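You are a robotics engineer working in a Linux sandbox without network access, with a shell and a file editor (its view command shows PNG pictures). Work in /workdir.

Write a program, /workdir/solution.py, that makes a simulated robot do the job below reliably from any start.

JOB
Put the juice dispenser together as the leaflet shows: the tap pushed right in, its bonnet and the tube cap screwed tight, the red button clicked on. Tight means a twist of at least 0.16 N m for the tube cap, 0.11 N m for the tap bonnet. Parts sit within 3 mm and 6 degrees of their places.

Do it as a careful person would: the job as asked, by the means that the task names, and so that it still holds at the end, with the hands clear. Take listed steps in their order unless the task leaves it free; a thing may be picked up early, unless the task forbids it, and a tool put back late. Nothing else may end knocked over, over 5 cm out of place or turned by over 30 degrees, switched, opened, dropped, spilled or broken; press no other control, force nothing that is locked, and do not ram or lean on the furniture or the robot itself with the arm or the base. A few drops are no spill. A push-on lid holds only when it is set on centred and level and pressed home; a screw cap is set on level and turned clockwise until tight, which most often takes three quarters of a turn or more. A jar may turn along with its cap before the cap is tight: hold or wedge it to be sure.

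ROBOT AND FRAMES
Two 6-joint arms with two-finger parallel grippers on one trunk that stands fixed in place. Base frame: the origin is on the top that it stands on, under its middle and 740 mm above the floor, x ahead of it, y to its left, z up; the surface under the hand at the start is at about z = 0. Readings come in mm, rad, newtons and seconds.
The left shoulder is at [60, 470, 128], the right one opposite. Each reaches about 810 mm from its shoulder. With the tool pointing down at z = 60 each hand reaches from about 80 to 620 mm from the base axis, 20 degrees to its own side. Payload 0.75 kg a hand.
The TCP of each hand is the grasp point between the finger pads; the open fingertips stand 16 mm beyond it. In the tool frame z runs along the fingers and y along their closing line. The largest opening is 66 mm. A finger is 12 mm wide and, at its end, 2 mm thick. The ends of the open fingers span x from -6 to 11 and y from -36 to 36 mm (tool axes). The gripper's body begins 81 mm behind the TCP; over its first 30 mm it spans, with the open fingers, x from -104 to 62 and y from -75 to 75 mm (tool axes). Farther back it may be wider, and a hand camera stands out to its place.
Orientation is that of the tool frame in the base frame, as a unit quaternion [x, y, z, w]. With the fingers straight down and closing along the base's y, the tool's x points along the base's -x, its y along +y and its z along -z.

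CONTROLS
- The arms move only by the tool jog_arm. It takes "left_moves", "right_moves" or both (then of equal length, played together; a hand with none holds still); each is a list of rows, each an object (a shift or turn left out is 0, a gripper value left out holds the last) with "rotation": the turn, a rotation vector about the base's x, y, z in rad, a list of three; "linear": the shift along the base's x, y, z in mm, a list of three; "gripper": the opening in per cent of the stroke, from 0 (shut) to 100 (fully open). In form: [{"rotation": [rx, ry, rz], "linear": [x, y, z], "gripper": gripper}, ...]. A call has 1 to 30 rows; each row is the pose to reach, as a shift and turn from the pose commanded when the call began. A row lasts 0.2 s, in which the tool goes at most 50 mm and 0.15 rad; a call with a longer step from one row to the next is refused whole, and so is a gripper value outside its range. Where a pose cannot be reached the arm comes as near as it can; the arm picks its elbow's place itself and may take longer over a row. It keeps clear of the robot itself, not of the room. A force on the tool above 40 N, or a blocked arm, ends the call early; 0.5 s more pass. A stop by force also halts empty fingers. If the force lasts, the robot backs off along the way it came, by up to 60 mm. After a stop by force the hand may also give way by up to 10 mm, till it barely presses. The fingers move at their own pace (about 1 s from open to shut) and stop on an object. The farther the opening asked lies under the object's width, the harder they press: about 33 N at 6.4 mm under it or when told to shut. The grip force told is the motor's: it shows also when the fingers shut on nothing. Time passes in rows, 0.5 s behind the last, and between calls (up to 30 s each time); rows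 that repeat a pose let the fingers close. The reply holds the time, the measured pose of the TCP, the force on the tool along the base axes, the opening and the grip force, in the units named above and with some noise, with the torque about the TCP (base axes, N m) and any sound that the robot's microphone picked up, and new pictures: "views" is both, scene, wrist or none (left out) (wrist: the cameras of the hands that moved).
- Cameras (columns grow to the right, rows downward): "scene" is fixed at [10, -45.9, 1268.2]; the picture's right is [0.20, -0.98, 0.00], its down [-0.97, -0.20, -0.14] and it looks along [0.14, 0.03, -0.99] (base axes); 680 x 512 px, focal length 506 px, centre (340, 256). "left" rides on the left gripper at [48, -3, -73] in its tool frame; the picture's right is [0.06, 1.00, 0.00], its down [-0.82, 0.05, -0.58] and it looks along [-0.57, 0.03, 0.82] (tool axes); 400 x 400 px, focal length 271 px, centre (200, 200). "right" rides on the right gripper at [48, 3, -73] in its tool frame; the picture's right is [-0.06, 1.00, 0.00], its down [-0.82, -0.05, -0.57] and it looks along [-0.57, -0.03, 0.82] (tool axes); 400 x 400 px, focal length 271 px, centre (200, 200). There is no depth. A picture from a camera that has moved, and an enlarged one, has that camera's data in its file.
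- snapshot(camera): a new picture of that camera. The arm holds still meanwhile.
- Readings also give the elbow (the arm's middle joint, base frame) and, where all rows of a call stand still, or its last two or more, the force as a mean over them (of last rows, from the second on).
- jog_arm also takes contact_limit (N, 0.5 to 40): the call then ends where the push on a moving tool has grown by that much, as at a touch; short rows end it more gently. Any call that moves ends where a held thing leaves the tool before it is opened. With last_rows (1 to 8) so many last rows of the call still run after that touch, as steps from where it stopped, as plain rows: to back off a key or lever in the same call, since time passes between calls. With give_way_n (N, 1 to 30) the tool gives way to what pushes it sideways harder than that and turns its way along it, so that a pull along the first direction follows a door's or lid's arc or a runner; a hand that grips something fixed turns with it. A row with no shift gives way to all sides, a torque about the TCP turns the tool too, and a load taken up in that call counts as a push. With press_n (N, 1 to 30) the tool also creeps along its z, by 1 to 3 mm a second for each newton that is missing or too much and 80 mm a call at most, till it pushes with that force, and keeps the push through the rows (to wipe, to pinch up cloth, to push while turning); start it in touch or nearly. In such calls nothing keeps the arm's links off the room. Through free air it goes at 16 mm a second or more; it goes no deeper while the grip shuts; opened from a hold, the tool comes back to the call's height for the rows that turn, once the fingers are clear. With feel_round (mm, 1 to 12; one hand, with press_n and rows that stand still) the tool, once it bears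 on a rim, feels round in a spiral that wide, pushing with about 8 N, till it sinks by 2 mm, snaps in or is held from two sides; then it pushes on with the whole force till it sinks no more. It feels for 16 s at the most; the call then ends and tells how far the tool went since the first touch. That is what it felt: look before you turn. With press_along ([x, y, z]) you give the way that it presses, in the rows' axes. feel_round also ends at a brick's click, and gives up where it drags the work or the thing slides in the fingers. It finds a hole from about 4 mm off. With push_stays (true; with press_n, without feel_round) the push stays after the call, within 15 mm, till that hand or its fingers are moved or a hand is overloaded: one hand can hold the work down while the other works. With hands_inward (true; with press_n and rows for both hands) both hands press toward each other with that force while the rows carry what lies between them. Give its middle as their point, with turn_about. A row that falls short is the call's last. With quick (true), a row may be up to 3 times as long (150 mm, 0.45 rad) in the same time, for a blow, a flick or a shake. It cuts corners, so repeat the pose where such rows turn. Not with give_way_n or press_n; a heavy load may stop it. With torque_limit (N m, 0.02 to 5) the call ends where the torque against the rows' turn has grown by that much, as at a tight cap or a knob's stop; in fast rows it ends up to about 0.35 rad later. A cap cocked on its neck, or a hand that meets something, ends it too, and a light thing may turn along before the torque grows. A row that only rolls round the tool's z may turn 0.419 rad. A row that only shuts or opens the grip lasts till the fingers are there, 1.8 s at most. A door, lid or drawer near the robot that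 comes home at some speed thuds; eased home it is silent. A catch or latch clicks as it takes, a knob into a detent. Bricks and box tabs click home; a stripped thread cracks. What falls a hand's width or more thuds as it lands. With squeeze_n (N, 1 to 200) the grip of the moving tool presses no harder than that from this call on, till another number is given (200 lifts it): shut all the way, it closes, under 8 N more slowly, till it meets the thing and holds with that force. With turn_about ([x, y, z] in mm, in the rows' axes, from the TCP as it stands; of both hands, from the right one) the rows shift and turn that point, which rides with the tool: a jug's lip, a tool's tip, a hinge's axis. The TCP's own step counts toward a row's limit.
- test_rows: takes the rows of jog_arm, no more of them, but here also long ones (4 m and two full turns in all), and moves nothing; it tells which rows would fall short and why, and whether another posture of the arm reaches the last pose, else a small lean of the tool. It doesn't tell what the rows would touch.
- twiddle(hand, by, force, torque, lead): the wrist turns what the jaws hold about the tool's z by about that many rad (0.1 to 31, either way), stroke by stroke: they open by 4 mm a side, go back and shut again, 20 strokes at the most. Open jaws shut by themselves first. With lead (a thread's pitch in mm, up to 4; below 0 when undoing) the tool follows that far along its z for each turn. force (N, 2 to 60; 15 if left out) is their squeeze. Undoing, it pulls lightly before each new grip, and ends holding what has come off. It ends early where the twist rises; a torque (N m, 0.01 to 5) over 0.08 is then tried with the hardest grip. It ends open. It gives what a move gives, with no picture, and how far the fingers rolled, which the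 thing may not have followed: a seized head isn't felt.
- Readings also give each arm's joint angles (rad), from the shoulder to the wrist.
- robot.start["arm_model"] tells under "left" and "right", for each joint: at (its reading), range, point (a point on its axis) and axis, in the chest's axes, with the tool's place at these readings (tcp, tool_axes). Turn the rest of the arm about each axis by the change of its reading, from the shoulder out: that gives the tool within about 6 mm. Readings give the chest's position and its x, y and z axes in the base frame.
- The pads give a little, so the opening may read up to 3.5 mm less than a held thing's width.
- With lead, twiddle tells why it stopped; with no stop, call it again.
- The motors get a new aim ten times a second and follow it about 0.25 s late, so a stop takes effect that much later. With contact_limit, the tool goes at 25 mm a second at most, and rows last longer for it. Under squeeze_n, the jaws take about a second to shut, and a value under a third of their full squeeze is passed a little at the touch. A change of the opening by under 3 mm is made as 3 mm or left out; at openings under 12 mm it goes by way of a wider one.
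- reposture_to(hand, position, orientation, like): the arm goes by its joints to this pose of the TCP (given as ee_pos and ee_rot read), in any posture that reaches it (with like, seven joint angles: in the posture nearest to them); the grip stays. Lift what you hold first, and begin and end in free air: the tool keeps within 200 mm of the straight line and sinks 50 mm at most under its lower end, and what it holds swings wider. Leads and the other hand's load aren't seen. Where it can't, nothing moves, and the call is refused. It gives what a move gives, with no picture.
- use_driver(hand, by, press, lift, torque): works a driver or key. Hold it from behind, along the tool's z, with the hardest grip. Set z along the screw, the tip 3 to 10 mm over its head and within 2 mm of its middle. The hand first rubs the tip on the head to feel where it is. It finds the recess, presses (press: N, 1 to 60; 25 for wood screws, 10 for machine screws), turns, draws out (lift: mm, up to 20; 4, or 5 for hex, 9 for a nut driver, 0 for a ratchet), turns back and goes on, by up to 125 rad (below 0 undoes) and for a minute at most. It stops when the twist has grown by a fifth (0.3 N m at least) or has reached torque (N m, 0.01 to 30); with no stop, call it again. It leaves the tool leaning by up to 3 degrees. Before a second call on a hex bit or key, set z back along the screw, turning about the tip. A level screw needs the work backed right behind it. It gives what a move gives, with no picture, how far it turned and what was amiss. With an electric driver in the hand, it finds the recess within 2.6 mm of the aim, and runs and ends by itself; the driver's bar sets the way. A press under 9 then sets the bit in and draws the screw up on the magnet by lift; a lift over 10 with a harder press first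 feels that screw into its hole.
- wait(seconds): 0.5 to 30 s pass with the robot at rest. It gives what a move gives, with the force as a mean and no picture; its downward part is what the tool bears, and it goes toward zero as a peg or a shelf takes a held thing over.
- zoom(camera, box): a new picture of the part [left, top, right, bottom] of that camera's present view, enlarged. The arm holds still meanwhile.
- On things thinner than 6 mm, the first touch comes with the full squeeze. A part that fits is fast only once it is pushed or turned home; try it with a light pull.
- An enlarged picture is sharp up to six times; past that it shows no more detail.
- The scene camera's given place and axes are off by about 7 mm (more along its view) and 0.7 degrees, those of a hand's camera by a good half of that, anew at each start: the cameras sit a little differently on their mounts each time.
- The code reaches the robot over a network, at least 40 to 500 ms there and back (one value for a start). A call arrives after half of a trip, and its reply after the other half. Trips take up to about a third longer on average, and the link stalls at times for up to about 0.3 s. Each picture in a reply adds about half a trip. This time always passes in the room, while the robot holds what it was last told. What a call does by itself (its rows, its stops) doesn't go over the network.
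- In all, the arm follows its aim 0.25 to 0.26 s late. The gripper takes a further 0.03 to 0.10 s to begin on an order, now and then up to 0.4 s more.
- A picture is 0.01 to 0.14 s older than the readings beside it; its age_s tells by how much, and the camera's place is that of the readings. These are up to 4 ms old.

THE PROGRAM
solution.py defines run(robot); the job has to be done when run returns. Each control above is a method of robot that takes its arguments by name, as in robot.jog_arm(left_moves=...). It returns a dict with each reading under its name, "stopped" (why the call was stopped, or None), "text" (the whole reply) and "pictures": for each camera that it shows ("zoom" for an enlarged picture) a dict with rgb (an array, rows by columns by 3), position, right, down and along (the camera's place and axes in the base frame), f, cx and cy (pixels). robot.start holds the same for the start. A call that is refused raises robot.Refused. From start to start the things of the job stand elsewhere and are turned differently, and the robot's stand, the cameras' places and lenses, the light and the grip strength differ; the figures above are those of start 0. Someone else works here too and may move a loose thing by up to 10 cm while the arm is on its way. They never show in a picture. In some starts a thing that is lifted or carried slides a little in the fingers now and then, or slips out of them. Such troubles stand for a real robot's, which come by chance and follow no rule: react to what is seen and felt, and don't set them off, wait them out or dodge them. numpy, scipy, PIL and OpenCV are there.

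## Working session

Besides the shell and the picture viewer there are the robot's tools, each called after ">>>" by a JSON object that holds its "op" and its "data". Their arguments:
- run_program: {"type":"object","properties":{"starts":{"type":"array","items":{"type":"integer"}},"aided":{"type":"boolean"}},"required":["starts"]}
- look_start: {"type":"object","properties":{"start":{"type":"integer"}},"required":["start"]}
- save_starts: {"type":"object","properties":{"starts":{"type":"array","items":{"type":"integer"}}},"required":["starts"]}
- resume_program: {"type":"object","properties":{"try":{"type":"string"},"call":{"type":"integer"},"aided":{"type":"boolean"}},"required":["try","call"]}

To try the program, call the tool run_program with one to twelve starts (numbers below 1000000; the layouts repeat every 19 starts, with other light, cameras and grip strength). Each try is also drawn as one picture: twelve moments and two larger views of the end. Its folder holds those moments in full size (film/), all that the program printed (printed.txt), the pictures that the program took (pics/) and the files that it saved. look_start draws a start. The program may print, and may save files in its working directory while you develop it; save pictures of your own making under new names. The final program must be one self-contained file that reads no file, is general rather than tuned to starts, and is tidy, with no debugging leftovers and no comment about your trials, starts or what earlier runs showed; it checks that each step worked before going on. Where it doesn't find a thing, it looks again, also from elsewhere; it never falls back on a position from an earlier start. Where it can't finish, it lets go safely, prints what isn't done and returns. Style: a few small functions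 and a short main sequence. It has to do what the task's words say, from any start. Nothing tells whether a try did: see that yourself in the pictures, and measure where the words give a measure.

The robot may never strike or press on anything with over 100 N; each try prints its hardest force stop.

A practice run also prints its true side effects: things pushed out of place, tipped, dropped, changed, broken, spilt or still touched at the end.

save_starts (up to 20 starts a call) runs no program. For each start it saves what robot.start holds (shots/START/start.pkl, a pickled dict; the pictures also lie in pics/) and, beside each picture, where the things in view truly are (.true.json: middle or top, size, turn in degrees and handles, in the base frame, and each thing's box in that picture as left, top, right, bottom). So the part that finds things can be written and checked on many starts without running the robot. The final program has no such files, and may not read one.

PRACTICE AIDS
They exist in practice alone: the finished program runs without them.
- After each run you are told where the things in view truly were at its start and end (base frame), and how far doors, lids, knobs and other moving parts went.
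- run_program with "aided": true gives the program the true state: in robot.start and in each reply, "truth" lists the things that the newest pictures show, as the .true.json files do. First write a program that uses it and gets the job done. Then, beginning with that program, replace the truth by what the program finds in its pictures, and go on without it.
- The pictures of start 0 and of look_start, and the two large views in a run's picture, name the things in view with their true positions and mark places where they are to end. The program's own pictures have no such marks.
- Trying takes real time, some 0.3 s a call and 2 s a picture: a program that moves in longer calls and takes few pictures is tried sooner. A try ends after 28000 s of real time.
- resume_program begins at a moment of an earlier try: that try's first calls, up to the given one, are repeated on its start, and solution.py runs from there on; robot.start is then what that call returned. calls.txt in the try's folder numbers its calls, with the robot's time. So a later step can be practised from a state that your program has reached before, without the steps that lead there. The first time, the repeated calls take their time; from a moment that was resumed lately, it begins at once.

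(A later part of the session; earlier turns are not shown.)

```bash
cd /workdir; cat src/d_robot.py
```

```text
# ---------------------------------------------------------------- the arms

FULL_GAP = 66.0
# Cross-sections of a finger: z, lowest x, highest x, inner and outer face beyond the half gap.
FINGER = np.array([(16, -3, 9, 0, 2), (8, -6, 12, 0.5, 5), (0, -8, 14, 1, 8), (-10, -12, 16, 2, 11), (-20, -15, 19, 2.5, 15),
                   (-30, -19, 23, 3, 20), (-40, -23, 27, 4, 25), (-52, -28, 35, 5, 28), (-62, -28, 33, 6, 28),
                   (-72, -20, 25, 6, 28)])
# Spheres (x, y, z, radius) that stand for the gripper's body and its cameras.
GRIPPER = np.array([(x, y, z, 10) for x in (-10, 14) for y in range(-68, 69, 17) for z in (-88, -98)]
                   + [(35, 0, -90, 8), (53, 0, -90, 17), (-50, 0, -128, 15), (-8, 0, -122, 36), (-8, 0, -160, 38), (0, 0, -200, 42)]
                   + [(x, y, z, 19) for x, z in ((-97, -119), (-80, -124)) for y in (-12, 12)], float)
COARSE = np.r_[0:8 * len(FINGER):7, -len(GRIPPER) - 14:0]
# The room around its own base that an arm keeps out of.
ARM_BASE = [Tube(116, -128, -44), Tube(55, -128, 50)]
# Errors that are not steered against, in free air and where the work itself guides the tool.
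PLAY, GUIDED = np.repeat([0.1, 0.008], 3), np.repeat([1, 0.025], 3)
# How far each joint trails its command: by friction, and by more friction and sag for each mm of the hand's lever.
FRICTION = np.radians([0.08, 0.05, 0.08, 0.23, 0.25, 0.12])
LOADED_FRICTION = np.radians([0, 0.00145, 0.0011, 0, 0, 0])
SAG = np.radians([0, 0.0023, 0.0017, 0.0046, 0.002, 0])


def lags(side, q):
    """The sag of each joint, and half the dead band that friction leaves between its command and its reading."""
    frames = chain(side, q)
    hand = (frames[4] + frames[6])[..., :3, 3] / 2
    levers = np.stack([np.cross(frames[j][..., :3, axis], hand - frames[j][..., :3, 3])[..., Z] * (-side if axis == Z else 1)
                       for j, axis in enumerate(AXES)], -1)
    return SAG * levers, FRICTION + LOADED_FRICTION * np.abs(levers)


def finger_corners(gap, side, grow=0.0):
    """Corners of one finger in the tool frame, four for each cross-section."""
    return np.array([[(x, side * (gap / 2 + y), z + grow) for x in (x0 - grow, x1 + grow) for y in (y0 - grow, y1 + grow)]
                     for z, x0, x1, y0, y1 in FINGER])


def between_fingers(gap):
    """The space that the camera sees in front of the fingers' inner faces."""
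    return [Box((60, gap + 4, 40), shift(z=-24))]


class Arm:
    """One arm. Its methods take true poses and make up for calibration errors and joint friction."""

    def __init__(self, cell, name, side):
        self.cell, self.name, self.side = cell, name, side
        self.held, self.grip, self.way_out, self.balked = None, None, UP, []
        self.read(cell.robot.start)
        self.bias = np.zeros(3)
        self.command = self.aim(self.q)
        self.lens = View(cell.robot.start['pictures'][name], self)

    def read(self, reply):
        self.reading = shift(*reply[self.name + '_ee_pos'])
        self.reading[:3, :3] = Rotation.from_quat(reply[self.name + '_ee_rot']).as_matrix()
        self.gap, self.force = reply[self.name + '_finger_gap'], np.array(reply[self.name + '_contact_force'])
        self.moment = np.array(reply[self.name + '_moment'])
        exact, told = joints_for(self.side, self.reading), np.delete(reply[self.name + '_joint angles'], 2)
        self.q = exact if np.abs(exact - told).max() < 0.5 else told

    def aim(self, q, ways=0):
        """The command that brings the readings to this posture, with the joints turning in these directions."""
        sag, band = lags(self.side, q)
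        return shift(*self.bias) @ chain(self.side, q + sag + ways * band)[-1]

    @property
    def joints(self):
        return self.q + self.cell.survey.offsets(self.side)

    @property
    def pose(self):
        return chain(self.side, self.joints)[-1]

    @property
    def load(self):
        return self.held and (self.held, self.grip)

    @property
    def grips(self):
        """Whether the fingers still rest on what they took."""
        return self.held and self.gap > max(self.held.handle.width - 6, 1)

    @property
    def point(self):
        """The working point in the tool frame: the origin of what is held, else the TCP."""
        return shift(*self.grip[:3, 3]) if self.held else np.eye(4)

    @property
    def other(self):
        return next(arm for arm in self.cell.arms if arm is not self)

    def spheres(self, q, gap):
        """Centres and radii of spheres that fill the arm, for one posture or many."""
        frames = chain(self.side, q)
        fingers = np.concatenate([finger_corners(gap, side).reshape(-1, 3) for side in (-1, 1)])
        shoulder, elbow, wrist = (frames[j][..., None, :3, 3] for j in (1, 2, 4))
        share = np.linspace(0, 1, 7)[:, None]
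        centres = [apply(frames[-1], np.r_[fingers, GRIPPER[:, :3]]),
                   elbow + share * (wrist - elbow), elbow + 0.55 * share * (shoulder - elbow)]
        return np.concatenate(centres, -2), np.r_[np.zeros(len(fingers)), GRIPPER[:, 3], [38] * 7, [48] * 7]

    def room_beside(self, q, other_q):
        """The room between this arm and the other one, less the margin that the robot insists on."""
        (own, radii), (others, sizes) = self.spheres(q, FULL_GAP), self.other.spheres(other_q, self.other.gap)
        gaps = norm(own[..., COARSE, None, :] - others[..., None, COARSE, :], axis=-1) - radii[COARSE, None] - sizes[COARSE]
        return gaps.min((-1, -2)) - 15

    def rows(self, poses):
        base = self.command
        return [{'linear': (pose[:3, 3] - base[:3, 3]).tolist(), 'rotation': to_vector(pose @ inv(base))[3:].tolist()}
                for pose in poses]

    def jog(self, poses, gap=None):
        """Commands poses as the motors read them; tells whether they were all within reach."""
        poses = [step for a, b in zip([self.command, *poses], poses) for step in between(a, b, 45, 0.14)]
        for first in range(0, len(poses), 30):
            batch = poses[first:first + 30]
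            rows = self.rows(batch)
            if gap is not None:
                rows[0]['gripper'] = float(np.clip(100 * gap / FULL_GAP, 0, 100))
            reply = self.cell.call('jog_arm', **{self.name + '_moves': rows})
            if reply.get('stopped') or 'out of reach' in reply['text']:
                self.command = self.aim(self.q)
                if reply.get('stopped'):
                    raise Trouble(reply['stopped'])
                return False
            self.command = batch[-1]
        return True

    def follow(self, path, pace=35, gap=None):
        """Goes through postures in free air, and learns from how far it ends beside the last one."""
        anchor, ways, poses = self.q, np.zeros(6), []
        for goal in np.array(path) - self.cell.survey.offsets(self.side):
            goal = np.where(np.abs(goal - anchor) > 0.0008, goal, anchor)
            ways = np.where(goal != anchor, np.sign(goal - anchor), ways)
            probe = chain(self.side, np.linspace(anchor, goal, 9))[-1]
            length, angle = np.max([apart(a, b) for a, b in zip(probe, probe[1:])], axis=0) * 8
            count = int(max(length / pace, angle / min(0.1, pace / 150))) + 1
            poses += list(self.aim(np.linspace(anchor, goal, count + 1)[1:], ways))
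            anchor = goal
        if self.jog(poses + poses[-1:], gap):
            self.bias += np.clip(0.5 * (chain(self.side, anchor)[-1] - self.reading)[:3, 3], -3, 3)

    def glide(self, goal, pace=12):
        """Moves the tool on a straight line through free air."""
        path = joints_for(self.side, np.array(between(self.pose, goal, pace, 0.08)))
        if np.isnan(path).any() or np.abs(np.diff(np.r_[[self.joints], path], axis=0)).max() > 1:
            raise Trouble(f'the {self.name} arm cannot go straight to its goal')
        self.follow(path, 1.3 * pace)

    def error(self, goal):
        """The shift and the turn, about the base's axes, that would take the tool's working point to the goal."""
        return np.r_[((goal - self.pose) @ self.point)[:3, 3], to_vector(goal @ inv(self.pose))[3:]]

    def corrected(self, motion):
        """The command with its working point shifted and turned."""
        return nudged(self.command @ self.point, motion) @ inv(self.point)

    def settle(self, goal, tolerance=(0.6, 0.6, 1.5)):
        """Creeps up to a pose, till it is within the tolerances along the base's axes."""
        tolerance = np.r_[tolerance, [0.015] * 3]
        for attempt in range(12):
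            error = self.error(goal)
            if (np.abs(error) < tolerance * (1 + attempt / 10)).all():
                break
            if not self.jog([self.corrected(0.8 * (error - error.clip(-PLAY, PLAY)))]):
                break

    def steer(self, goal, way, step, play=PLAY):
        """Advances the command by a step along the way, and toward the line through the goal."""
        error = self.error(goal)
        error[:3] -= error[:3] @ way * way
        return self.jog([self.corrected(0.7 * (error - error.clip(-play, play)) + np.r_[step * way, 0, 0, 0])])

    def slide(self, goal, way):
        """Advances the command by as much as the goal lies ahead, which presses only lightly on what is in the way."""
        ahead = self.error(goal)[:3] @ way
        for _ in range(int(np.ceil(ahead / 4))):
            self.steer(goal, way, ahead / np.ceil(ahead / 4))

    def push(self, goal, way, force, beyond, play=GUIDED):
        """Presses on along the line through the goal till the force is met, something snaps or the goal is well passed."""
        for _ in range(60):
            missing, strain = force + self.force @ way, apart(self.command, self.reading)[0]
            if missing < 0 or strain > 55 or self.error(goal)[:3] @ way < -beyond or self.cell.snapped:
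                break
            if not self.steer(goal, way, np.clip(0.4 * missing, 2.5, 6), play):
                break

    def bear(self, last, goal, force=None):
        """Takes what is gripped from one pose to the next, pressing along the tool if a force is given."""
        error, axis = self.error(last).reshape(2, 3), goal[:3, Z]
        deeper = error[0] @ axis
        error = 0.5 * (error - np.outer(error @ axis, axis))
        if force:
            error[0] += axis * np.clip(min(0.2 * (force + self.force @ axis), deeper + 9), -2, 2)
        self.jog([self.corrected(error.ravel()) @ inv(last) @ goal] * 3)

    def twist(self):
        """The torque against turning clockwise."""
        return -self.moment @ self.pose[:3, Z]

    def relax(self):
        """Takes the strain off the joints without moving."""
        self.jog(between(self.command, self.aim(self.q), 6, 0.03))

    def set_gap(self, gap):
        self.jog([self.command], gap)


# ---------------------------------------------------------------- the workplace

PADS = shift(z=10)
GRIP_PLAY = np.array([1, 0.8, 1, 0.008, 0.05, 0.015])
# What may have become of a grip: how far the thing has slid and swung, how much it has moved besides, and how unlikely that is.
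SLIGHT_SLIPS = [(0, 0, 0.05, 0), (0, 0, 1, 0.02), (3, 0, 2, 0.09), (8, 0, 2, 0.13), (14, 0, 2, 0.16),
                (0, 0.22, 1.3, 0.08), (0, -0.22, 1.3, 0.08)]
GROSS_SLIPS = [(slid, side * swung, 2, slid / 100) for slid in (0, 5, 11) for swung in (0.22, 0.45, 0.7) for side in (-1, 1)]


class Thing:
    """A thing with its pose, its place in the survey, and the thing that it sits in."""

    def __init__(self, name):
        self.name, self.model, self.handle = name, MODELS[name], HANDLES.get(name)
        self.round = name in HANDLES and len(self.handle.turns) > 2
        self.pose = self.place = self.base = None
        self.lifted = False


class Cell:
    """The robot, what it knows about the things, and ways to look and to move among them."""

    def __init__(self, robot):
        self.robot, self.survey = robot, Survey()
        self.things = {name: Thing(name) for name in MODELS}
        self.things['pole'].pose = self.things['clutter'].pose = np.eye(4)
        self.arms = self.left, self.right = Arm(self, 'left', 1), Arm(self, 'right', -1)
        self.random, self.snapped, self.focus = np.random.default_rng(0), False, None

    def call(self, control, **arguments):
        try:
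            reply = getattr(self.robot, control)(**arguments)
        except self.robot.Refused as refusal:
            raise Trouble(f'refused: {refusal}') from None
        for arm in self.arms:
            if arm.name + '_ee_pos' in reply:
                arm.read(reply)
            if arm.held:
                arm.held.pose = arm.pose @ arm.grip
        self.snapped = 'snap' in reply['text'].partition('heard')[2]
        return reply

    def put(self, thing, pose):
        """Notes a thing's new pose; what sits in it goes along."""
        if thing.round and thing.pose is not None:
            pose = pose @ turn(Z, -heading(inv(thing.pose) @ pose))
        for other in self.things.values():
            if other.base is thing and thing.pose is not None:
                self.put(other, pose @ inv(thing.pose) @ other.pose)
        thing.pose = pose

    def expect(self, thing, pose, covariance):
        """Notes that a thing now rests about there."""
        self.put(thing, pose)
        thing.place = self.survey.add_place(pose, covariance)

    def hand_view(self, arm, point=None, zoom=1):
        """A new picture from the hand with the fingers masked, which may be enlarged about a point."""
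        lens, mount = arm.lens, self.survey.mount(arm.lens.stance)
        if zoom == 1:
            view = arm.lens = View(self.call('snapshot', camera=arm.name)['pictures'][arm.name], arm)
        else:
            half = lens.size / 2 / zoom
            middle = np.clip(lens.pixels(apply(inv(arm.pose @ mount), point)), half, lens.size - half)
            box = np.r_[middle - half, middle + half].astype(int).tolist()
            view = View(self.call('zoom', camera=arm.name, box=box)['pictures']['zoom'], arm)
        view.jaws = between_fingers(arm.gap), inv(mount)
        for side in -1, 1:
            corners = apply(inv(mount), finger_corners(arm.gap, side, 1.2))
            for a, b in zip(corners[:8], corners[1:]):
                view.cover(np.r_[a, b])
        return view

    def known(self, but=()):
        return [thing for thing in self.things.values() if thing.pose is not None and thing not in but]

    def in_view(self, view, thing, pose):
        """The share of a thing that the view would show at this pose; notes in the view what stands in the way."""
        into = inv(self.survey.camera(view.stance)[0])
        view.blockers = [(other.model, into @ other.pose) for other in self.known(but=[thing, self.things['clutter']])]
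        return view.shows(apply(into @ pose, SURFACE[thing.name])).mean()

    def match(self, view, thing, guess, covariance):
        self.in_view(view, thing, np.eye(4))
        return best_fit(view, thing.model, guess, covariance, 0 if thing.round else EXTENT[thing.name],
                        LOOKALIKES.get(thing.name, []))

    def sight(self, view, thing):
        """Measures a resting thing in a view; tells whether it was there."""
        fit = self.match(view, thing, *self.survey.predict(view.stance, thing.place))
        if fit.score < 0.4 * CLARITY.get(thing.name, 1) or fit.surprise > 6:
            return False
        self.survey.sightings.append((view.stance, thing.place, fit))
        self.survey.solve()
        self.put(thing, self.survey.camera(view.stance)[0] @ fit.pose)
        return True

    def sight_held(self, view, arm):
        """Measures how the held thing sits in the fingers, where it may have slipped; tells whether it was there."""
        thing, mount, carry = arm.held, self.survey.mount(view.stance), adjoint(inv(arm.grip) @ PADS)
        down, clarity = -arm.pose[Z, :3] * (1, 0, 1), CLARITY.get(thing.name, 1)
        tips = np.array([(x, side * arm.gap / 2, 13) for x in (-3, 3, 9) for side in (-1, 1)])
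        for slips, least in (SLIGHT_SLIPS, 0.35), (GROSS_SLIPS, 0.43):
            fits = {}
            for slid, swung, size, doubt in slips:
                grip = shift(*slid * down) @ PADS @ turn(Y, swung) @ inv(PADS) @ arm.grip
                play = carry * np.minimum(size, (2, 1, 2, 1, 2, 1)) * GRIP_PLAY
                if not slid or distance(thing.model, grip, tips).min() < 1.5:
                    fits[self.match(view, thing, inv(mount) @ grip, play @ play.T)] = doubt
            fit = max(fits, key=lambda fit: fit.merit() - fits[fit] * clarity)
            if fit.merit() > least * clarity:
                arm.grip = mount @ fit.pose
                thing.pose = arm.pose @ arm.grip
                return True
        return False

    def clearance(self, arm, q, gap=None, but=(), load=None, padding=0):
        """The least distance from the arm, padded but for the fingers, and from a load (thing, grip) to everything else."""
        gap = arm.gap if gap is None else gap
        centres, radii = arm.spheres(q, gap)
        radii = radii + padding * (radii > 0)
        room = np.min(centres[..., Z] - radii + np.clip(15 + 5 * centres[..., Z], 0, 15) * (radii == 0), axis=-1)
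        for places, spare in (centres, 10), (arm.spheres(q - self.survey.offsets(arm.side), gap)[0], 0):
            room = np.minimum(room, np.min((distance(ARM_BASE, shift(*SHOULDER[arm.side]), places) - radii)[..., :-14], -1) + spare)
        if load:
            points = apply(load[1], SURFACE[load[0].name])
            centres = np.concatenate([centres, apply(chain(arm.side, q)[-1], points)], -2)
            radii, but = np.r_[radii, np.zeros(len(points))], [*but, load[0]]
            room = np.minimum(room, np.min(centres[..., -len(points):, Z], axis=-1))
        for thing in self.known(but):
            extent = EXTENT[thing.name] + 120 * norm(thing.pose[:2, Z])
            near = norm(centres[..., :2] - thing.pose[:2, 3], axis=-1) - radii < extent + 40
            if near.any():
                gaps = np.full(near.shape, 40.0)
                gaps[near] = distance(thing.model, thing.pose, centres[near]) - np.broadcast_to(radii, near.shape)[near]
                room = np.minimum(room, gaps.min(-1))
        return np.minimum(room, arm.room_beside(q, arm.other.joints))

    def waypoints(self, arm, ends):
        """Random postures: above and behind the two ends, between them, and drawn back toward the shoulder."""
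        exits = np.repeat(chain(arm.side, ends)[-1], 30, axis=0)
        scatter, back = self.random.uniform(0, (0.6, 1.5), (60, 2)).T[..., None]
        ways = UP + scatter * self.random.normal(size=(60, 3)) - back * exits[:, :3, Z]
        exits[:, :3, 3] += ways * self.random.uniform(15, 90, (60, 1))
        share, back, fold, scatter = self.random.uniform((-0.4, -0.1, -0.5, 0), (1.4, 1, 0.9, 0.8), (400, 4)).T
        nodes = ends[0] + share.clip(0, 1)[:, None] * (ends[1] - ends[0]) + self.random.normal(size=(400, 6)) * scatter[:, None] ** 3
        nodes[:, [1, 2, 4]] += np.c_[-back, fold, back - fold] * np.sqrt(scatter)[:, None]
        exits = joints_for(arm.side, exits)
        return np.r_[[REST], exits[slack(exits) > 0], nodes.clip(LOWEST, HIGHEST)]

    def route(self, arm, goal, gap, margin):
        """The shortest chain of postures to the goal that keeps the margin, if a random roadmap holds one."""
        ends, load = np.array([arm.joints, goal]), arm.load
        tips, rooms = chain(arm.side, ends)[-1][:, :3, 3], self.clearance(arm, ends, gap, load=load) - 2

        def clear(q):
            needed = rooms + margin / 90 * norm(chain(arm.side, q)[-1][:, None, :3, 3] - tips, axis=2)
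            return self.clearance(arm, q, gap, load=load) > np.minimum(needed.min(1), margin)

        def passable(a, b):
            return clear(np.linspace(a, b, int(np.abs(b - a).max() / 0.04) + 2)).all()

        if passable(*ends):
            return [goal]
        nodes = self.waypoints(arm, ends)
        nodes = np.r_[ends, nodes[clear(nodes)][:180]]
        costs, tested = norm((nodes[:, None] - nodes) * (1, 1, 1, 0.7, 0.7, 0.3), axis=2) ** 2 + 0.05, set()
        for _ in range(150):
            before, way = dijkstra(costs, indices=1, return_predecessors=True)[1], [0]
            while way[-1] != 1 and before[0] >= 0:
                way.append(before[way[-1]])
            edges = list(zip(way, way[1:]))
            for a, b in set(edges) - tested:
                tested |= {(a, b), (b, a)}
                if not passable(nodes[a], nodes[b]):
                    costs[a, b] = costs[b, a] = np.inf
            if all(np.isfinite(costs[edge]) for edge in edges):
                path = []
                while len(way) > 1:
                    way = way[next(k for k in range(len(way) - 1, 0, -1) if k == 1 or passable(nodes[way[0]], nodes[way[k]])):]
                    path.append(nodes[way[0]])
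                return path

    def travel(self, arm, goal, gap=None):
        """Takes the arm to a posture, or to a pose, through free air."""
        q = goal if goal.ndim == 1 else joints_for(arm.side, goal)
        if slack(q) < -0.1:
            raise Trouble(f'the {arm.name} arm cannot reach its goal')
        path = next(filter(None, (self.route(arm, q, max(arm.gap, gap or 0), margin) for margin in (22, 16, 12, 8, 8, 5))), None)
        if not path:
            raise Trouble(f'the {arm.name} arm finds no free way')
        arm.way_out = UP
        arm.follow(path, 25 if arm.held else 35, gap=gap)
```

```bash
cd /workdir; cat src/e_looking.py src/f_handling.py
```

```text
# ---------------------------------------------------------------- finding things

REST = np.array([0, -0.2, 0.9, 0, 1.9, 0])
# Postures from which a hand overlooks its half of the table.
STATIONS = np.array([(waist, -0.45, 1.49, 0, 2.08, 0) for waist in (0.15, 0.8, 1.45)]
                    + [(waist, 0.21, 0.98, 0, 1.95, 0) for waist in (1.15, 0.75, 0.35)])
SPOTS = table_grid([(150, -300), (500, 301)], 300).reshape(-1, 3)
HAND_CAMERA = np.array([48, 0, -73.0])
# The parts that their own hand sees badly, with the point on them that the other hand looks at.
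WATCHED = {'tank': 70 * UP, 'tap': np.array([0, 53, 7])}
FREE_SIGHT = np.array([-np.sin(0.36), 0, np.cos(0.36)])


def station_views(cell):
    views = []
    for arm in cell.arms:
        for q in STATIONS:
            if cell.clearance(arm, q, FULL_GAP) > 25:
                cell.travel(arm, q, FULL_GAP)
                views.append(cell.hand_view(arm))
        cell.travel(arm, REST)
    return views


def viewpoints(cell, arm, point, distances, count, room):
    """Free postures, as unlike each other as may be, in which the hand's camera sees the point ahead of the fingers."""
    spin, lean, roll = cell.random.uniform((-PI, 0, -PI), (PI, 1.2, PI), (4000, 3)).T
    poses = turn(Z, spin) @ turn(Y, lean) @ turn(Z, roll) @ turn(Y, PI)
    sight = HAND_CAMERA + cell.random.uniform(*distances, (len(poses), 1)) * FREE_SIGHT
    poses[:, :3, 3] = point - np.einsum('nij,nj->ni', poses[:, :3, :3], sight)
    q, eyes = joints_for(arm.side, poses), (poses @ shift(*HAND_CAMERA))[:, :3, 3]
    ok = (poses[:, Z, :3] @ FREE_SIGHT < (-0.55 if arm.other.held else -0.7)) & (slack(q) > 0.05) & (np.abs(q[:, 3]) < 1.3)
    for thing in cell.known(but=[cell.things['clutter']]):
        if distance(thing.model, thing.pose, point) > 8:
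            ok &= ~hidden(thing.model, apply(inv(thing.pose), point), apply(inv(thing.pose), eyes))
    for centre, radius in zip(*arm.other.spheres(arm.other.joints, arm.other.gap)):
        share = np.clip((eyes - point) @ (centre - point) / norm(eyes - point, axis=1) ** 2, 0, 1)
        ok &= norm(point + share[:, None] * (eyes - point) - centre, axis=1) > radius + 30 * share
    if ok.any():
        ok[ok] = cell.clearance(arm, q[ok], FULL_GAP) > room
    q, traits = q[ok], np.c_[q * (2, 2, 2, 1.5, 1.5, 0.6), eyes * 4 / distances[0]][ok]
    chosen = list(norm(q - arm.joints, axis=1).argsort()[:1])
    while 0 < len(chosen) < min(count, len(q)):
        chosen.append(norm(traits[:, None] - traits[chosen], axis=2).min(1).argmax())
    return list(q[chosen])


def views_of(cell, arm, point, distances, count, room=25, zoom=1):
    """Takes pictures of a point from several sides, one after the other."""
    postures = viewpoints(cell, arm, point, distances, count, room)
    while postures:
        cell.travel(arm, postures.pop(int(norm(np.array(postures) - arm.joints, axis=1).argmin())), FULL_GAP)
        yield cell.hand_view(arm, point, zoom)


def views_around(cell, points, count):
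    """Pictures of each of these points, taken by the arm on its side."""
    views = []
    for point in points:
        arm = cell.left if point[Y] > 0 else cell.right
        views += views_of(cell, arm, point, (300, 400), count)
        cell.travel(arm, REST)
    return views


def inspect(cell, arm, things):
    """Measures things from three sides around the last of them; tells whether that one showed."""
    small, seen = EXTENT[things[-1].name] < 60, 0
    points = apply(things[-1].pose, SURFACE[things[-1].name])
    top = np.r_[points.mean(0)[:2], points[:, Z].max() + 1]
    if things[-1] is arm.other.held:
        top = apply(things[-1].pose, WATCHED[things[-1].name])
    for view in views_of(cell, arm, top, (190, 310 if arm.other.held else 250), 3, zoom=2 if small and np.ptp(points[:, Z]) < 60 else 1):
        seen += [cell.sight(view, thing) for thing in things][-1]
    for thing in things:
        cell.put(thing, cell.survey.places[thing.place])
    return seen >= 2


def nearest_arm(cell, thing):
    return min(cell.arms, key=lambda arm: norm(thing.pose[:3, 3] - SHOULDER[arm.side]))


def overlaps(cell, thing, pose):
    """Whether a thing at this pose would stand inside another one."""
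    points = apply(pose, SURFACE[thing.name])
    return any(np.mean(distance(other.model, other.pose, points) < 1) > 0.15
               for other in cell.known(but=[thing, cell.things['clutter']]) if not other.base)


def support(cell, views, thing, pose):
    """How strongly the views agree that the thing is at this pose, and the sightings that speak for it."""
    merits, sightings = [], []
    for view in views:
        if cell.in_view(view, thing, pose) > 0.5:
            guess, doubt = cell.survey.preview(view.stance, pose)
            fit = cell.match(view, thing, guess, doubt + on_table(pose, 2, 0.05))
            merits.append(min(fit.score / CLARITY.get(thing.name, 1), 1) * (0.3 + tint(view, thing.name, fit.pose)))
            if merits[-1] > 0.3:
                sightings.append((view.stance, fit))
    weights = 0.7 ** np.arange(len(merits))
    return np.dot(sorted(merits, reverse=True), weights) / (0.4 + weights.sum()), sightings


def search(cell, views, things, least=0.3):
    """Looks for things anywhere on the table; returns those that it does not find."""
    hints = {thing: [] for thing in things}
    views = [view for view in views if len(table_in(view, cell.survey.camera(view.stance)[0])) > 10]
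    for view in views:
        overhead = Overhead(view, cell.survey.camera(view.stance)[0])
        for thing in things:
            hints[thing] += overhead.candidates(thing.name, thing.lifted)
    for thing in things:
        thing.pose, poses = None, []
        for _, pose in sorted(hints[thing], key=lambda hint: -hint[0]):
            if len(poses) < 6 and not overlaps(cell, thing, pose) and all(np.dot(apart(pose, p), (1, 40)) > 14 for p in poses):
                poses.append(pose)
        poses += [pose @ move for pose in poses[:2] for move in LOOKALIKES.get(thing.name, [])]
        merit, sightings, pose = max(((*support(cell, views, thing, pose), pose) for pose in poses),
                                     key=lambda found: found[0], default=(0, [], None))
        if merit > least:
            cell.expect(thing, pose, on_table(pose, 30, 0.2))
            cell.survey.sightings += [(stance, thing.place, fit) for stance, fit in sightings]
            cell.survey.solve()
            thing.pose = cell.survey.places[thing.place]
    return [thing for thing in things if thing.pose is None]


def expect_in_holder(cell, plunger):
    plunger.base = cell.things['holder']
    cell.expect(plunger, plunger.base.pose @ shift(35, -21, 10), spread(3, 0.5, 0.02, 0.01))


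def mask_backdrop(cell, view):
    """Masks the stand and the leaflet, whose many edges could pass for those of the clear tank."""
    into = inv(cell.survey.camera(view.stance)[0])
    for thing in cell.known():
        if thing.name in ('stand', 'leaflet'):
            view.cover(np.vstack([apply(into @ thing.pose @ s.place, s.edges(UP, 30)[0]) for s in thing.model if s.solid]))


def find(cell, thing):
    """Looks for a thing that is not where it was, first around there and then all over the table."""
    if thing.name == 'plunger':
        find(cell, cell.things['holder'])
        expect_in_holder(cell, thing)
        if inspect(cell, nearest_arm(cell, thing), [thing]):
            return
    thing.base, views, before, middle = None, [], thing.pose, SURFACE[thing.name].mean(0) * UP
    nearby = [] if before is None else [before[:3, 3] * (1, 1, 0) + middle]
    for points, count, least in (nearby, 4, 0.6), (None, 0, 0.5), (SPOTS + middle, 2, 0.3):
        views += views_around(cell, points, count) if count else station_views(cell)
        for view in views if thing.name == 'tank' else []:
            mask_backdrop(cell, view)
        if views and not search(cell, views, [thing], least):
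            thing.pose, pose = before, thing.pose
            return cell.put(thing, pose)
        thing.pose = before
    raise Trouble(f'the {thing.name} is nowhere to be seen')


def calibrate(cell, arm):
    """Measures the stand from very different postures; tells whether it stayed in its place."""
    stand = cell.things['stand']
    views = views_of(cell, arm, apply(stand.pose, np.array([0, -20, 100])), (260, 380), 6, 39)
    seen = [cell.sight(view, stand) for view in views]
    cell.travel(arm, REST)
    return sum(seen) >= 4 and any(seen[-2:])


def look_around(cell):
    """Finds the stand and the parts, and calibrates both arms."""
    things = cell.things
    for arm in cell.arms:
        arm.follow([np.r_[arm.joints[0], REST[1:]], REST], gap=FULL_GAP)
    views = station_views(cell)
    for name in 'stand', 'leaflet':
        search(cell, views, [things[name]])
    for _ in range(3):
        if things['stand'].pose is not None and all(calibrate(cell, arm) for arm in cell.arms):
            break
        find(cell, things['stand'])
    else:
        raise Trouble('the stand does not show clearly')
    missing = search(cell, views, [things[name] for name in list(LOOKS)[2:-1]])
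    for point in SPOTS:
        if missing:
            views += views_around(cell, [point], 2)
            missing = search(cell, views, missing)
    if missing:
        raise Trouble('not found: ' + ', '.join(thing.name for thing in missing))
    things['clutter'].pose = None
    expect_in_holder(cell, things['plunger'])


# ---------------------------------------------------------------- picking up and putting down

LIFT = np.array([30 * UP, 60 * UP])
# A way to carry a thing: its effort, the arm, the tool's pose on the thing, and the thing's turn at the goal.
Plan = namedtuple('Plan', 'cost arm grasp spin')


def opening(thing, extra):
    return min(FULL_GAP, max(thing.handle.width + extra, 16))


def open_side(thing, pose):
    """The side that the fingers come from: above, or through the mouth of the tank, however that lies."""
    return pose[:3, Z] if thing.name == 'tank' else UP


def effort(cell, arm, poses, offsets, gap, but=(), load=None):
    """How awkward it is to be at each pose and at these offsets from it; infinite where it cannot be."""
    q = joints_for(arm.side, np.stack([poses] + [shift(*offset) @ poses for offset in offsets], 1))
    free = slack(q).min(1)
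    free[np.abs(q - q[:, :1]).max((1, 2)) > 1] = -1
    cost, ok = np.full(len(poses), np.inf), free > 0
    if ok.any():
        room = cell.clearance(arm, q[ok], gap, but, load, 5).min(1)
        cost[ok] = (np.where(room > 0, np.interp(room, (0, 6, 15), (4, 0.7, 0)), np.inf)
                    + 4 * np.maximum(0.35 - free[ok], 0) + 0.1 * np.abs(q[ok, 0, 5]))
    return cost + sum(3 * (norm(q[:, 0] - posture, axis=1) < 0.5) for posture in arm.balked)


def best_turn(cell, arm, thing, pose, grasps, offsets, gap):
    """For each grasp the least effort with the thing at this pose, and the turn of the thing that gives it."""
    spins = thing.handle.turns
    cost = effort(cell, arm, ((pose @ spins)[None] @ grasps[:, None]).reshape(-1, 4, 4), offsets, gap, [thing])
    cost = cost.reshape(len(grasps), -1)
    return cost.min(1), spins[cost.argmin(1)]


def plan_carry(cell, arm, thing, start, goal, offsets):
    """How the arm best takes the thing from one pose to another."""
    grasps, extra = thing.handle.grasps, 22
    if apart(start, goal)[0] < 20:
        start, extra = shift(*(goal - start)[:3, 3]) @ start, 2
    take, firsts = best_turn(cell, arm, thing, start, grasps, np.outer((30, 60), open_side(thing, start)), opening(thing, extra))
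    bring, lasts = best_turn(cell, arm, thing, goal, grasps, offsets, opening(thing, 4))
    lean, slant = (np.arccos((-(start @ firsts @ grasps)[:, Z, :3] @ way).clip(-1, 1)) for way in (UP, FREE_SIGHT))
    cost = take + bring + 2 * lean + slant + 0.01 * np.abs(grasps[:, X, 3])
    k = cost.argmin()
    return Plan(cost[k], arm, firsts[k] @ grasps[k], lasts[k] @ inv(firsts[k]))


def best_carry(cell, thing, start, goal, offsets, arms=None):
    return min((plan_carry(cell, arm, thing, start, goal, offsets) for arm in arms or cell.arms), key=lambda plan: plan.cost)


def spot(cell, arm, thing, yaw=0.12):
    """Measures a resting thing from where the hand is, allowing for its having shifted and turned."""
    cell.focus = thing
    cell.expect(thing, thing.pose, on_table(thing.pose, 50 * yaw, yaw))
    if not cell.sight(cell.hand_view(arm), thing):
        raise Trouble(f'the {thing.name} is not where it was')


def check_hold(cell, view, arm):
    if not (arm.grips and cell.sight_held(view, arm)):
        raise Trouble(f'the {arm.held.name} is not properly in the hand')


def seize(cell, arm, thing, grasp):
    """Closes in on the thing by sight and grips it."""
    cramped = cell.clearance(arm, joints_for(arm.side, thing.pose @ grasp), opening(thing, 22), [thing]) < 0
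    way = open_side(thing, thing.pose)
    cell.travel(arm, shift(*60 * way) @ thing.pose @ grasp, opening(thing, 10 if cramped else 22))
    for height in 25, 0:
        spot(cell, arm, thing)
        arm.glide(shift(*(height + 5) * way) @ thing.pose @ grasp)
        arm.settle(shift(*height * way) @ thing.pose @ grasp, (1.5, 1.5, 6) if height else (0.8, 0.8, 1.2))
    if apart(arm.pose, thing.pose @ grasp)[0] > 4:
        arm.balked.append(arm.joints)
        raise Trouble(f'the {arm.name} hand does not get down to the {thing.name}')
    grip = inv(arm.pose) @ thing.pose
    arm.set_gap(0)
    arm.held, arm.grip, thing.base, thing.lifted = thing, grip, None, True


def pick(cell, arm, thing, grasp):
    seize(cell, arm, thing, grasp)
    arm.glide(shift(z=40) @ arm.pose)
    check_hold(cell, cell.hand_view(arm), arm)


def release(cell, arm, height, centred=None):
    """Opens the fingers a little and draws them off, first returning to a pose in which they are centred if one is given."""
    thing = arm.held
    arm.relax()
    arm.held = None
    arm.set_gap(opening(thing, 10))
    cell.expect(thing, thing.pose, spread(2, 1.5, 0.02, 0.03))
    if centred is not None:
        arm.settle(centred, (2, 2, 1))
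    arm.glide(shift(*height * arm.way_out) @ arm.pose, 8)


def put_down(cell, arm, pose):
    """Sets the held thing on the table."""
    thing = arm.held
    cell.travel(arm, shift(z=35) @ pose @ inv(arm.grip))
    cell.sight_held(cell.hand_view(arm), arm)
    tool = pose @ inv(arm.grip)
    arm.glide(shift(z=8) @ tool, 6)
    arm.slide(shift(z=1) @ tool, -UP)
    arm.push(tool, -UP, arm.force[Z] + 4, 5)
    release(cell, arm, 50)
    cell.put(thing, pose)
    spot(cell, arm, thing)
    cell.travel(arm, REST)


def free_poses(cell, thing, remoteness, keep_off=()):
    """Poses in which the thing could rest on the table, at spots that are well clear and not remote."""
    spots = table_grid([(80, -400), (500, 401)], 20).reshape(-1, 3)
    obstacles = [(other.model, other.pose) for other in cell.known(but=[thing])] + list(keep_off)
    obstacles += [(ARM_BASE, shift(*shoulder)) for shoulder in SHOULDER.values()]
    room = np.min([distance(model, pose, spots + 5 * UP) for model, pose in obstacles], axis=0) - EXTENT[thing.name]
    cost = np.where(room > 35, remoteness(spots) - np.minimum(room, 90), np.inf)
    lying = LOOKS[thing.name][0]
    likeness = lying[:, Z, :3] @ (thing.pose[Z, :3] + 2 * UP)
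    lying = lying[(likeness > likeness.max() - 0.01) & (lying[:, Z, 3] < 20)]
    for _ in range(6):
        if np.isfinite(cost.min()):
            spot = spots[cost.argmin()]
            cost[norm(spots - spot, axis=1) < 45] = np.inf
            yield from shift(*spot) @ lying[::max(1, len(lying) // 9)]


def move(cell, thing, choices):
    """Takes a thing to the best of several places on the table, each given after the effort that it will cause later."""
    for thing.handle in [HANDLES[thing.name]] + SPARE_HANDLES.get(thing.name, []):
        least, best = np.inf, None
        for later, pose in sorted(choices, key=lambda choice: choice[0]):
            if later + 1 < least:
                plan = best_carry(cell, thing, thing.pose, pose, LIFT)
                if plan.cost + later < least:
                    least, best, goal = plan.cost + later, plan, pose @ plan.spin
        if best:
            pick(cell, best.arm, thing, best.grasp)
            return put_down(cell, best.arm, goal)
    raise Trouble(f'no arm can move the {thing.name} as needed')


def move_aside(cell, thing, keep_off):
    """Takes a loose thing to a free spot nearby that is clear of the given bodies."""
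    poses = free_poses(cell, thing, lambda spots: norm(spots - thing.pose[:3, 3], axis=1), keep_off)
    move(cell, thing, [(apart(pose, thing.pose)[0] / 150, pose) for pose in poses])


def lay_by(cell, arm):
    """Sets the held thing on a free spot in front of the arm."""
    thing, handy = arm.held, np.array([260, 240 * arm.side, 0])
    poses = np.array([pose @ spin for pose in free_poses(cell, thing, lambda spots: norm(spots - handy, axis=1))
                      for spin in thing.handle.turns])
    put_down(cell, arm, poses[effort(cell, arm, poses @ inv(arm.grip), LIFT, opening(thing, 10), [thing]).argmin()])


def fetch(cell, thing, goal, offsets, arms):
    """Picks the thing up with the arm that brings it to the goal best, after laying it within that arm's reach."""
    for _ in range(3):
        thing.handle = HANDLES[thing.name]
        plan = best_carry(cell, thing, thing.pose, goal, offsets, arms)
        if np.isfinite(plan.cost):
            pick(cell, plan.arm, thing, plan.grasp)
            return plan
        poses = free_poses(cell, thing, lambda spots: np.hypot(spots[:, X] - 140, np.abs(spots[:, Y]) + 300))
        move(cell, thing, [(best_carry(cell, thing, pose, goal, offsets, arms).cost, pose) for pose in poses])
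    raise Trouble(f'no arm can bring the {thing.name} to its place')
```

```bash
cd /workdir; sed -n 1,270p src/g_steps.py
```

```text
# ---------------------------------------------------------------- fitting the parts

# Where a part ends in its parent, and how much it can shift there. The heights are counted from that place along the
# way out: where the hand looks, where the part meets the opening, how far it slides in freely, and where it is let go.
# Then the push that it gets, and the things that guide it there.
Seat = namedtuple('Seat', 'parent place play looks mouth free rest force marks')
TANK_PLAY = adjoint(shift(y=TAP_OUT)) @ spread(1.5, 0.5, 0.003, 0.05) @ adjoint(shift(y=TAP_OUT)).T
SNUG = spread(1, 1, 0.015, 0.01)
SEATS = {
    'pan': Seat('stand', shift(0, -122.1, 6), SNUG, (36, 18), 6, 1, 0, 0, ['stand']),
    'grid': Seat('pan', shift(z=4), SNUG, (43, 25), 13, 2, 0, 0, ['stand']),
    'block': Seat('stand', shift(z=112), SNUG, (53, 35), 23, 0, 0, 3, ['stand']),
    'tank': Seat('stand', shift(z=135), spread(1.2, 0.3, 0.002, 0.04), (36,), 12, 0, 0, 3, ['stand']),
    'tap': Seat('tank', shift(0, -TAP_OUT, SPIGOT_HEIGHT), TANK_PLAY + SNUG, (50, 33), 21, 10, 0, 4, ['stand', 'tank']),
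    'plunger': Seat('tap', shift(z=-6.3), spread(1, 0.7, 0.04, 0.01), (55, 42), 29.3, 0, 0, 2, ['tap']),
    'bonnet': Seat('tap', shift(z=11), SNUG, (58, 42), 20, 12.4, 6, 5, ['tap', 'plunger']),
    'button': Seat('tap', shift(z=32), SNUG, (37, 21), 12, 4, 0, 32, ['tap', 'plunger']),
    'tube': Seat('tank', shift(z=4), spread(1, 1.5, 0.02, 0.01), (132, 60, 28), 17, 0, 0, 3, ['stand', 'tank']),
    'cap': Seat('tube', shift(z=108), SNUG, (40, 24), 12, 6, 6, 4, ['tube']),
    'lid': Seat('tank', shift(z=112), SNUG, (45, 25), 8, 0, 0, 8, ['stand', 'tank']),
}
LEVEL = {'tank': 0.03, 'pan': 0.06, 'lid': 0.04}
ON_TAP = ('plunger', 'bonnet', 'button')
DITHER = [0.9 * np.sqrt(k) * np.array([np.cos(2.4 * k), np.sin(2.4 * k)]) for k in range(9)]


def seat_of(cell, thing):
    """The pose in which the part belongs, and the way out of it."""
    seat = SEATS[thing.name]
    pose = cell.things[seat.parent].pose
    if thing.name != 'tap':
        return pose @ seat.place, pose[:3, Z]
    if thing.base:
        # A fitted tap shows better than the clear tank how that is turned.
        x, y, _ = apply(inv(pose), thing.pose[:3, 3])
        pose = pose @ turn(Z, np.arctan2(x, -y))
    return pose @ seat.place, -pose[:3, Y]


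def nearest_turn(thing, pose):
    return min(pose @ thing.handle.turns, key=lambda turned: apart(turned, thing.pose)[1])


def expect_seated(cell, thing, doubt=0):
    pose = nearest_turn(thing, seat_of(cell, thing)[0])
    if thing.name == 'tank':
        pose = pose @ turn(Z, heading(inv(pose) @ thing.pose) / 2)
    cell.expect(thing, pose, SEATS[thing.name].play + spread(doubt, doubt, 0, 0))


def misfit(cell, thing, height):
    """How far a part is beside its seat and above the given height, and by what angles it is tilted and askew."""
    pose, out = seat_of(cell, thing)
    offset, tilt = thing.pose[:3, 3] - pose[:3, 3], np.arccos(min(thing.pose[:3, Z] @ pose[:3, Z], 1))
    askew = tilt if thing.round else apart(thing.pose, nearest_turn(thing, pose))[1]
    return norm(np.cross(offset, out)), offset @ out - height, tilt, askew


def look_at_seat(cell, arm, thing, afresh):
    """Measures the things that guide a part, which may have shifted, and the part if it is held."""
    seat = SEATS[thing.name]
    view = cell.hand_view(arm, seat_of(cell, thing)[0][:3, 3] + 25 * UP, 2 if thing.name in ON_TAP else 1)
    if arm.held:
        check_hold(cell, view, arm)
    seen = []
    for mark in (cell.things[name] for name in seat.marks):
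        if afresh and mark.name in SEATS:
            expect_seated(cell, mark, 1)
        seen.append(cell.sight(view, mark))
    return view if seen[0] or seen[-1] else None


def clear_look(cell, arm, tool):
    """The tool pose beside the given one from which the camera sees most of what is around the held part's seat."""
    (seat, out), target, lens = seat_of(cell, arm.held), cell.things[SEATS[arm.held.name].parent], arm.lens
    ways = np.outer(np.cos(circle(8)), seat[:3, X]) + np.outer(np.sin(circle(8)), np.cross(out, seat[:3, X]))
    steps = np.concatenate([0 * ways[:1]] + [r * ways for r in (12, 24, 36, 52)])
    poses = np.array([shift(*step) @ tool for step in steps])
    cost, shown = effort(cell, arm, poses, [], arm.gap, load=arm.load), []
    for pose in poses:
        into = inv(pose @ cell.survey.mount(lens.stance))
        lens.blockers = [(other.model, into @ (pose @ arm.grip if other is arm.held else other.pose))
                         for other in cell.known(but=[target]) if other is arm.held or other.base]
        points = apply(target.pose, lens.project(target.model, into @ target.pose)[0])
        shown.append(np.sum(1 / (1 + (norm(points - seat[:3, 3], axis=1) / 50) ** 4)))
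    return poses[np.argmin(0.2 * cost + norm(steps, axis=1) / 150 - np.array(shown) / max(*shown, 1))]


def tool_over(cell, arm, spin, height, aside=(0, 0)):
    """The tool pose that holds the part at this height over its seat; a part for the stem is kept in line with it."""
    thing = arm.held
    pose, out = seat_of(cell, thing)
    if 'plunger' in SEATS[thing.name].marks:
        stem = apply(inv(pose) @ cell.things['plunger'].pose, 50 * UP)
        pose = pose @ shift(*stem[:2] * np.clip((height - 8) / 6, thing.name == 'button', 1))
    tool = shift(*height * out) @ pose @ spin @ inv(arm.grip)
    across = tool[:3, Y] - out * (tool[:3, Y] @ out)
    return shift(*aside[0] * np.cross(across, out) + aside[1] * across) @ tool


def enter(cell, arm, spin, aside):
    """Feels the held part into its opening, and pushes it home or centres it there; tells whether it went."""
    seat = SEATS[arm.held.name]
    out = seat_of(cell, arm.held)[1]
    arm.glide(tool_over(cell, arm, spin, seat.looks[-1]))
    arm.glide(tool_over(cell, arm, spin, seat.mouth + 8, aside), 5)
    arm.settle(tool_over(cell, arm, spin, seat.mouth + 3, aside), 0.45 + np.abs(out))
    drag = max(arm.force @ out, 2)
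    for height in max(seat.mouth - 7.5, seat.free), seat.free:
        goal = tool_over(cell, arm, spin, height, aside)
        arm.slide(goal, -out)
        arm.push(goal, -out, drag + 4, -2.5, PLAY)
        if -arm.error(goal)[:3] @ out > 3.5:
            return False
    goal = tool_over(cell, arm, spin, seat.rest, aside)
    if seat.force:
        arm.push(goal, -out, min(seat.force + max(arm.force @ out, 0), 35), 6)
    else:
        arm.settle(tool_over(cell, arm, spin, 1), (0.7, 0.7, 1))
    return -arm.error(goal)[:3] @ out < 3 and (cell.snapped or arm.held.name != 'button')


def measure(cell, arm, thing, covariance, doubt=0):
    """Measures a part and the things that guide it from several sides; tells whether it showed."""
    marks, pose = [cell.things[name] for name in SEATS[thing.name].marks if name != 'plunger'], thing.pose
    for mark in marks:
        if mark.name in SEATS:
            expect_seated(cell, mark, doubt)
        elif thing.name == 'tap':
            cell.expect(mark, mark.pose, on_table(mark.pose, 4, 0.03))
    cell.expect(thing, pose, covariance)
    return inspect(cell, arm, marks + [thing])


def line_up(cell, arm, spin, heights):
    """Measures how the held part stands to its seat from these heights; tells whether both showed."""
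    thing, seen = arm.held, False
    if thing.name in WATCHED:
        arm.glide(tool_over(cell, arm, spin, heights[-1]), 8)
        seen = measure(cell, arm.other, thing, spread(4, 4, 0.03, 0.04), 3)
        if seen:
            arm.grip = inv(arm.pose) @ thing.pose
        return seen
    for k, height in enumerate(heights):
        arm.glide(tool_over(cell, arm, spin, height), 8)
        arm.glide(clear_look(cell, arm, tool_over(cell, arm, spin, height)))
        seen |= bool(look_at_seat(cell, arm, thing, k == 0))
    return seen


def check_swing(cell, arm, grasp, spin):
    """Makes sure that a part which has swung in the fingers can still be brought to its seat."""
    thing, tool = arm.held, tool_over(cell, arm, spin, 0)
    if apart(inv(grasp), arm.grip)[1] > 0.2:
        if np.isinf(effort(cell, arm, tool[None], approach(cell, thing)[1], opening(thing, 4), [thing])[0]):
            raise Trouble(f'the {thing.name} has swung too far in the fingers')


def insert(cell, arm, grasp, spin):
    """Brings the held part to its seat by sight, trying a little to each side if it does not go in."""
    thing = arm.held
    seat = SEATS[thing.name]
    check_swing(cell, arm, grasp, spin)
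    cell.travel(arm, tool_over(cell, arm, spin, seat.looks[0]))
    arm.way_out = seat_of(cell, thing)[1]
    if thing.name == 'tap':
        check_hold(cell, cell.hand_view(arm), arm)
    for attempt, aside in enumerate(DITHER):
        if not line_up(cell, arm, spin, seat.looks[-1:] if attempt else seat.looks):
            raise Trouble(f'the {thing.name} does not show at its place')
        check_swing(cell, arm, grasp, spin)
        if enter(cell, arm, spin, aside):
            return
        arm.relax()
    arm.glide(tool_over(cell, arm, spin, seat.looks[0]), 8)
    raise Trouble(f'the {thing.name} does not go in')


def is_seated(cell, arm, thing, height):
    """Looks whether the part sits at this height over its seat."""
    seat = SEATS[thing.name]
    seen, thing.base = measure(cell, arm, thing, seat.play + spread(1.5, 1.7, 0.025, 0.02)), cell.things[seat.parent]
    seated = seen and (np.abs(misfit(cell, thing, height)) < (7, 2.5, LEVEL.get(thing.name, 0.1), 0.1)).all()
    if not (seen if thing.name == 'tap' else seated):
        thing.base = None
    return seated


def brace(cell, arm, busy):
    """Holds the tank down at the back of its rim, with shut fingers, clear of the other arm's postures."""
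    slants = np.radians(np.arange(-50, 51, 10))
    poses = cell.things['tank'].pose @ np.array(
        [turn(Z, side) @ shift(0, 63.5, 120) @ turn(Z, slant) @ turn(X, PI / 2 + 0.36) @ turn(Z, roll) @ shift(x, 0, 8)
         for side in np.radians([45, -45, 55, -55]) for roll, x in ((PI / 2, 11.3), (-PI / 2, -15.7)) for slant in slants])
    cost = effort(cell, arm, shift(z=14) @ poses, [25 * UP], 0) + 0.5 * np.tile(np.abs(slants), 8)
    ok = np.isfinite(cost)
    room = np.min([arm.room_beside(joints_for(arm.side, poses[ok]), q) for q in busy], axis=0, initial=np.inf)
    cost[ok] += np.where(room > 0, 0.05 * np.maximum(40 - room, 0), np.inf)
    if np.isinf(cost.min()):
        raise Trouble(f'the {arm.name} arm cannot hold the tank down')
    pose = poses[cost.argmin()]
    cell.travel(arm, shift(z=35) @ pose, 0)
    arm.glide(shift(z=14) @ pose)
    arm.settle(shift(z=12) @ pose, (2, 2, 2))
    arm.glide(shift(z=6) @ pose, 3)
    arm.push(pose, -UP, max(arm.force[Z], 0) + 18, 12)


def withdraw(cell, arm):
    """Lifts the hand off whatever it touches and parks the arm."""
    if np.abs(arm.joints - REST).max() > 0.1:
        arm.relax()
        clear = shift(*30 * arm.way_out) @ arm.pose
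        if cell.clearance(arm, arm.joints, load=arm.load) < 8 and slack(joints_for(arm.side, clear)) > -0.1:
            arm.glide(clear)
        cell.travel(arm, REST)


def approach(cell, thing):
    """The pose in which a part belongs, and the offsets from it that it comes by."""
    (goal, out), looks = seat_of(cell, thing), SEATS[thing.name].looks
    return goal, np.outer([looks[-1], looks[0]], out)


def fit(cell, thing):
    """Fetches a part, sets it in its place and checks it."""
    seat = SEATS[thing.name]
    if misfit(cell, thing, 0)[0] < 12 and is_seated(cell, nearest_arm(cell, thing), thing, seat.rest):
        return
    _, arm, grasp, spin = fetch(cell, thing, *approach(cell, thing), [cell.right] if thing.name in ON_TAP else cell.arms)
    if thing.name in ON_TAP:
        tools = [tool_over(cell, arm, spin, height) for height in (0, *seat.looks)]
        brace(cell, arm.other, joints_for(arm.side, np.array(tools)))
    insert(cell, arm, grasp, spin)
    if thing.name == 'tap':
        arm.way_out = -arm.pose[:3, Z]
    release(cell, arm, 31, tool_over(cell, arm, spin, 0) if thing.name == 'tap' else None)
    withdraw(cell, arm.other)
    if not is_seated(cell, arm, thing, seat.rest):
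        raise Trouble(f'the {thing.name} does not sit in its place')


# ---------------------------------------------------------------- bringing the stand within reach

# Where the left hand reaches tap and tube from straight above, with the stand's front toward the robot or away from it.
WORKPLACES = shift(252, 61) @ turn(Z, -PI / 2), shift(195, 60) @ turn(Z, PI / 2)
RING_PINCHES = np.concatenate([turn(Z, side) @ shift(y=69) @ half @ from_above(143, TILTS[:7])
                               for side in np.radians(np.arange(-150, 151, 15)) for half in turns(2)])
# The point of the stand about which its friction on the table acts, and how far that friction is spread.
FOOT_CENTRE, FOOT_RADIUS = np.array([0, -30, 0]), 90


def workplace(cell):
    return min(WORKPLACES, key=lambda pose: apart(pose, cell.things['stand'].pose)[1])


def clear_the_way(cell, stand):
    """Moves loose parts out of the path along which the stand is to be drawn."""
    path = [(stand.model[:1], pose) for pose in between(stand.pose, workplace(cell), 30, 0.1)]
    for thing in cell.known():
        if thing.handle and not thing.base:
            points = apply(thing.pose, SURFACE[thing.name]) * (1, 1, 0)
            if min(distance(model, pose, points).min() for model, pose in path) < 25:
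                move_aside(cell, thing, path)


def drag(cell, arm, stand, goal):
    """Draws the stand by its ring toward the goal, pinching where it will turn as it should."""
```

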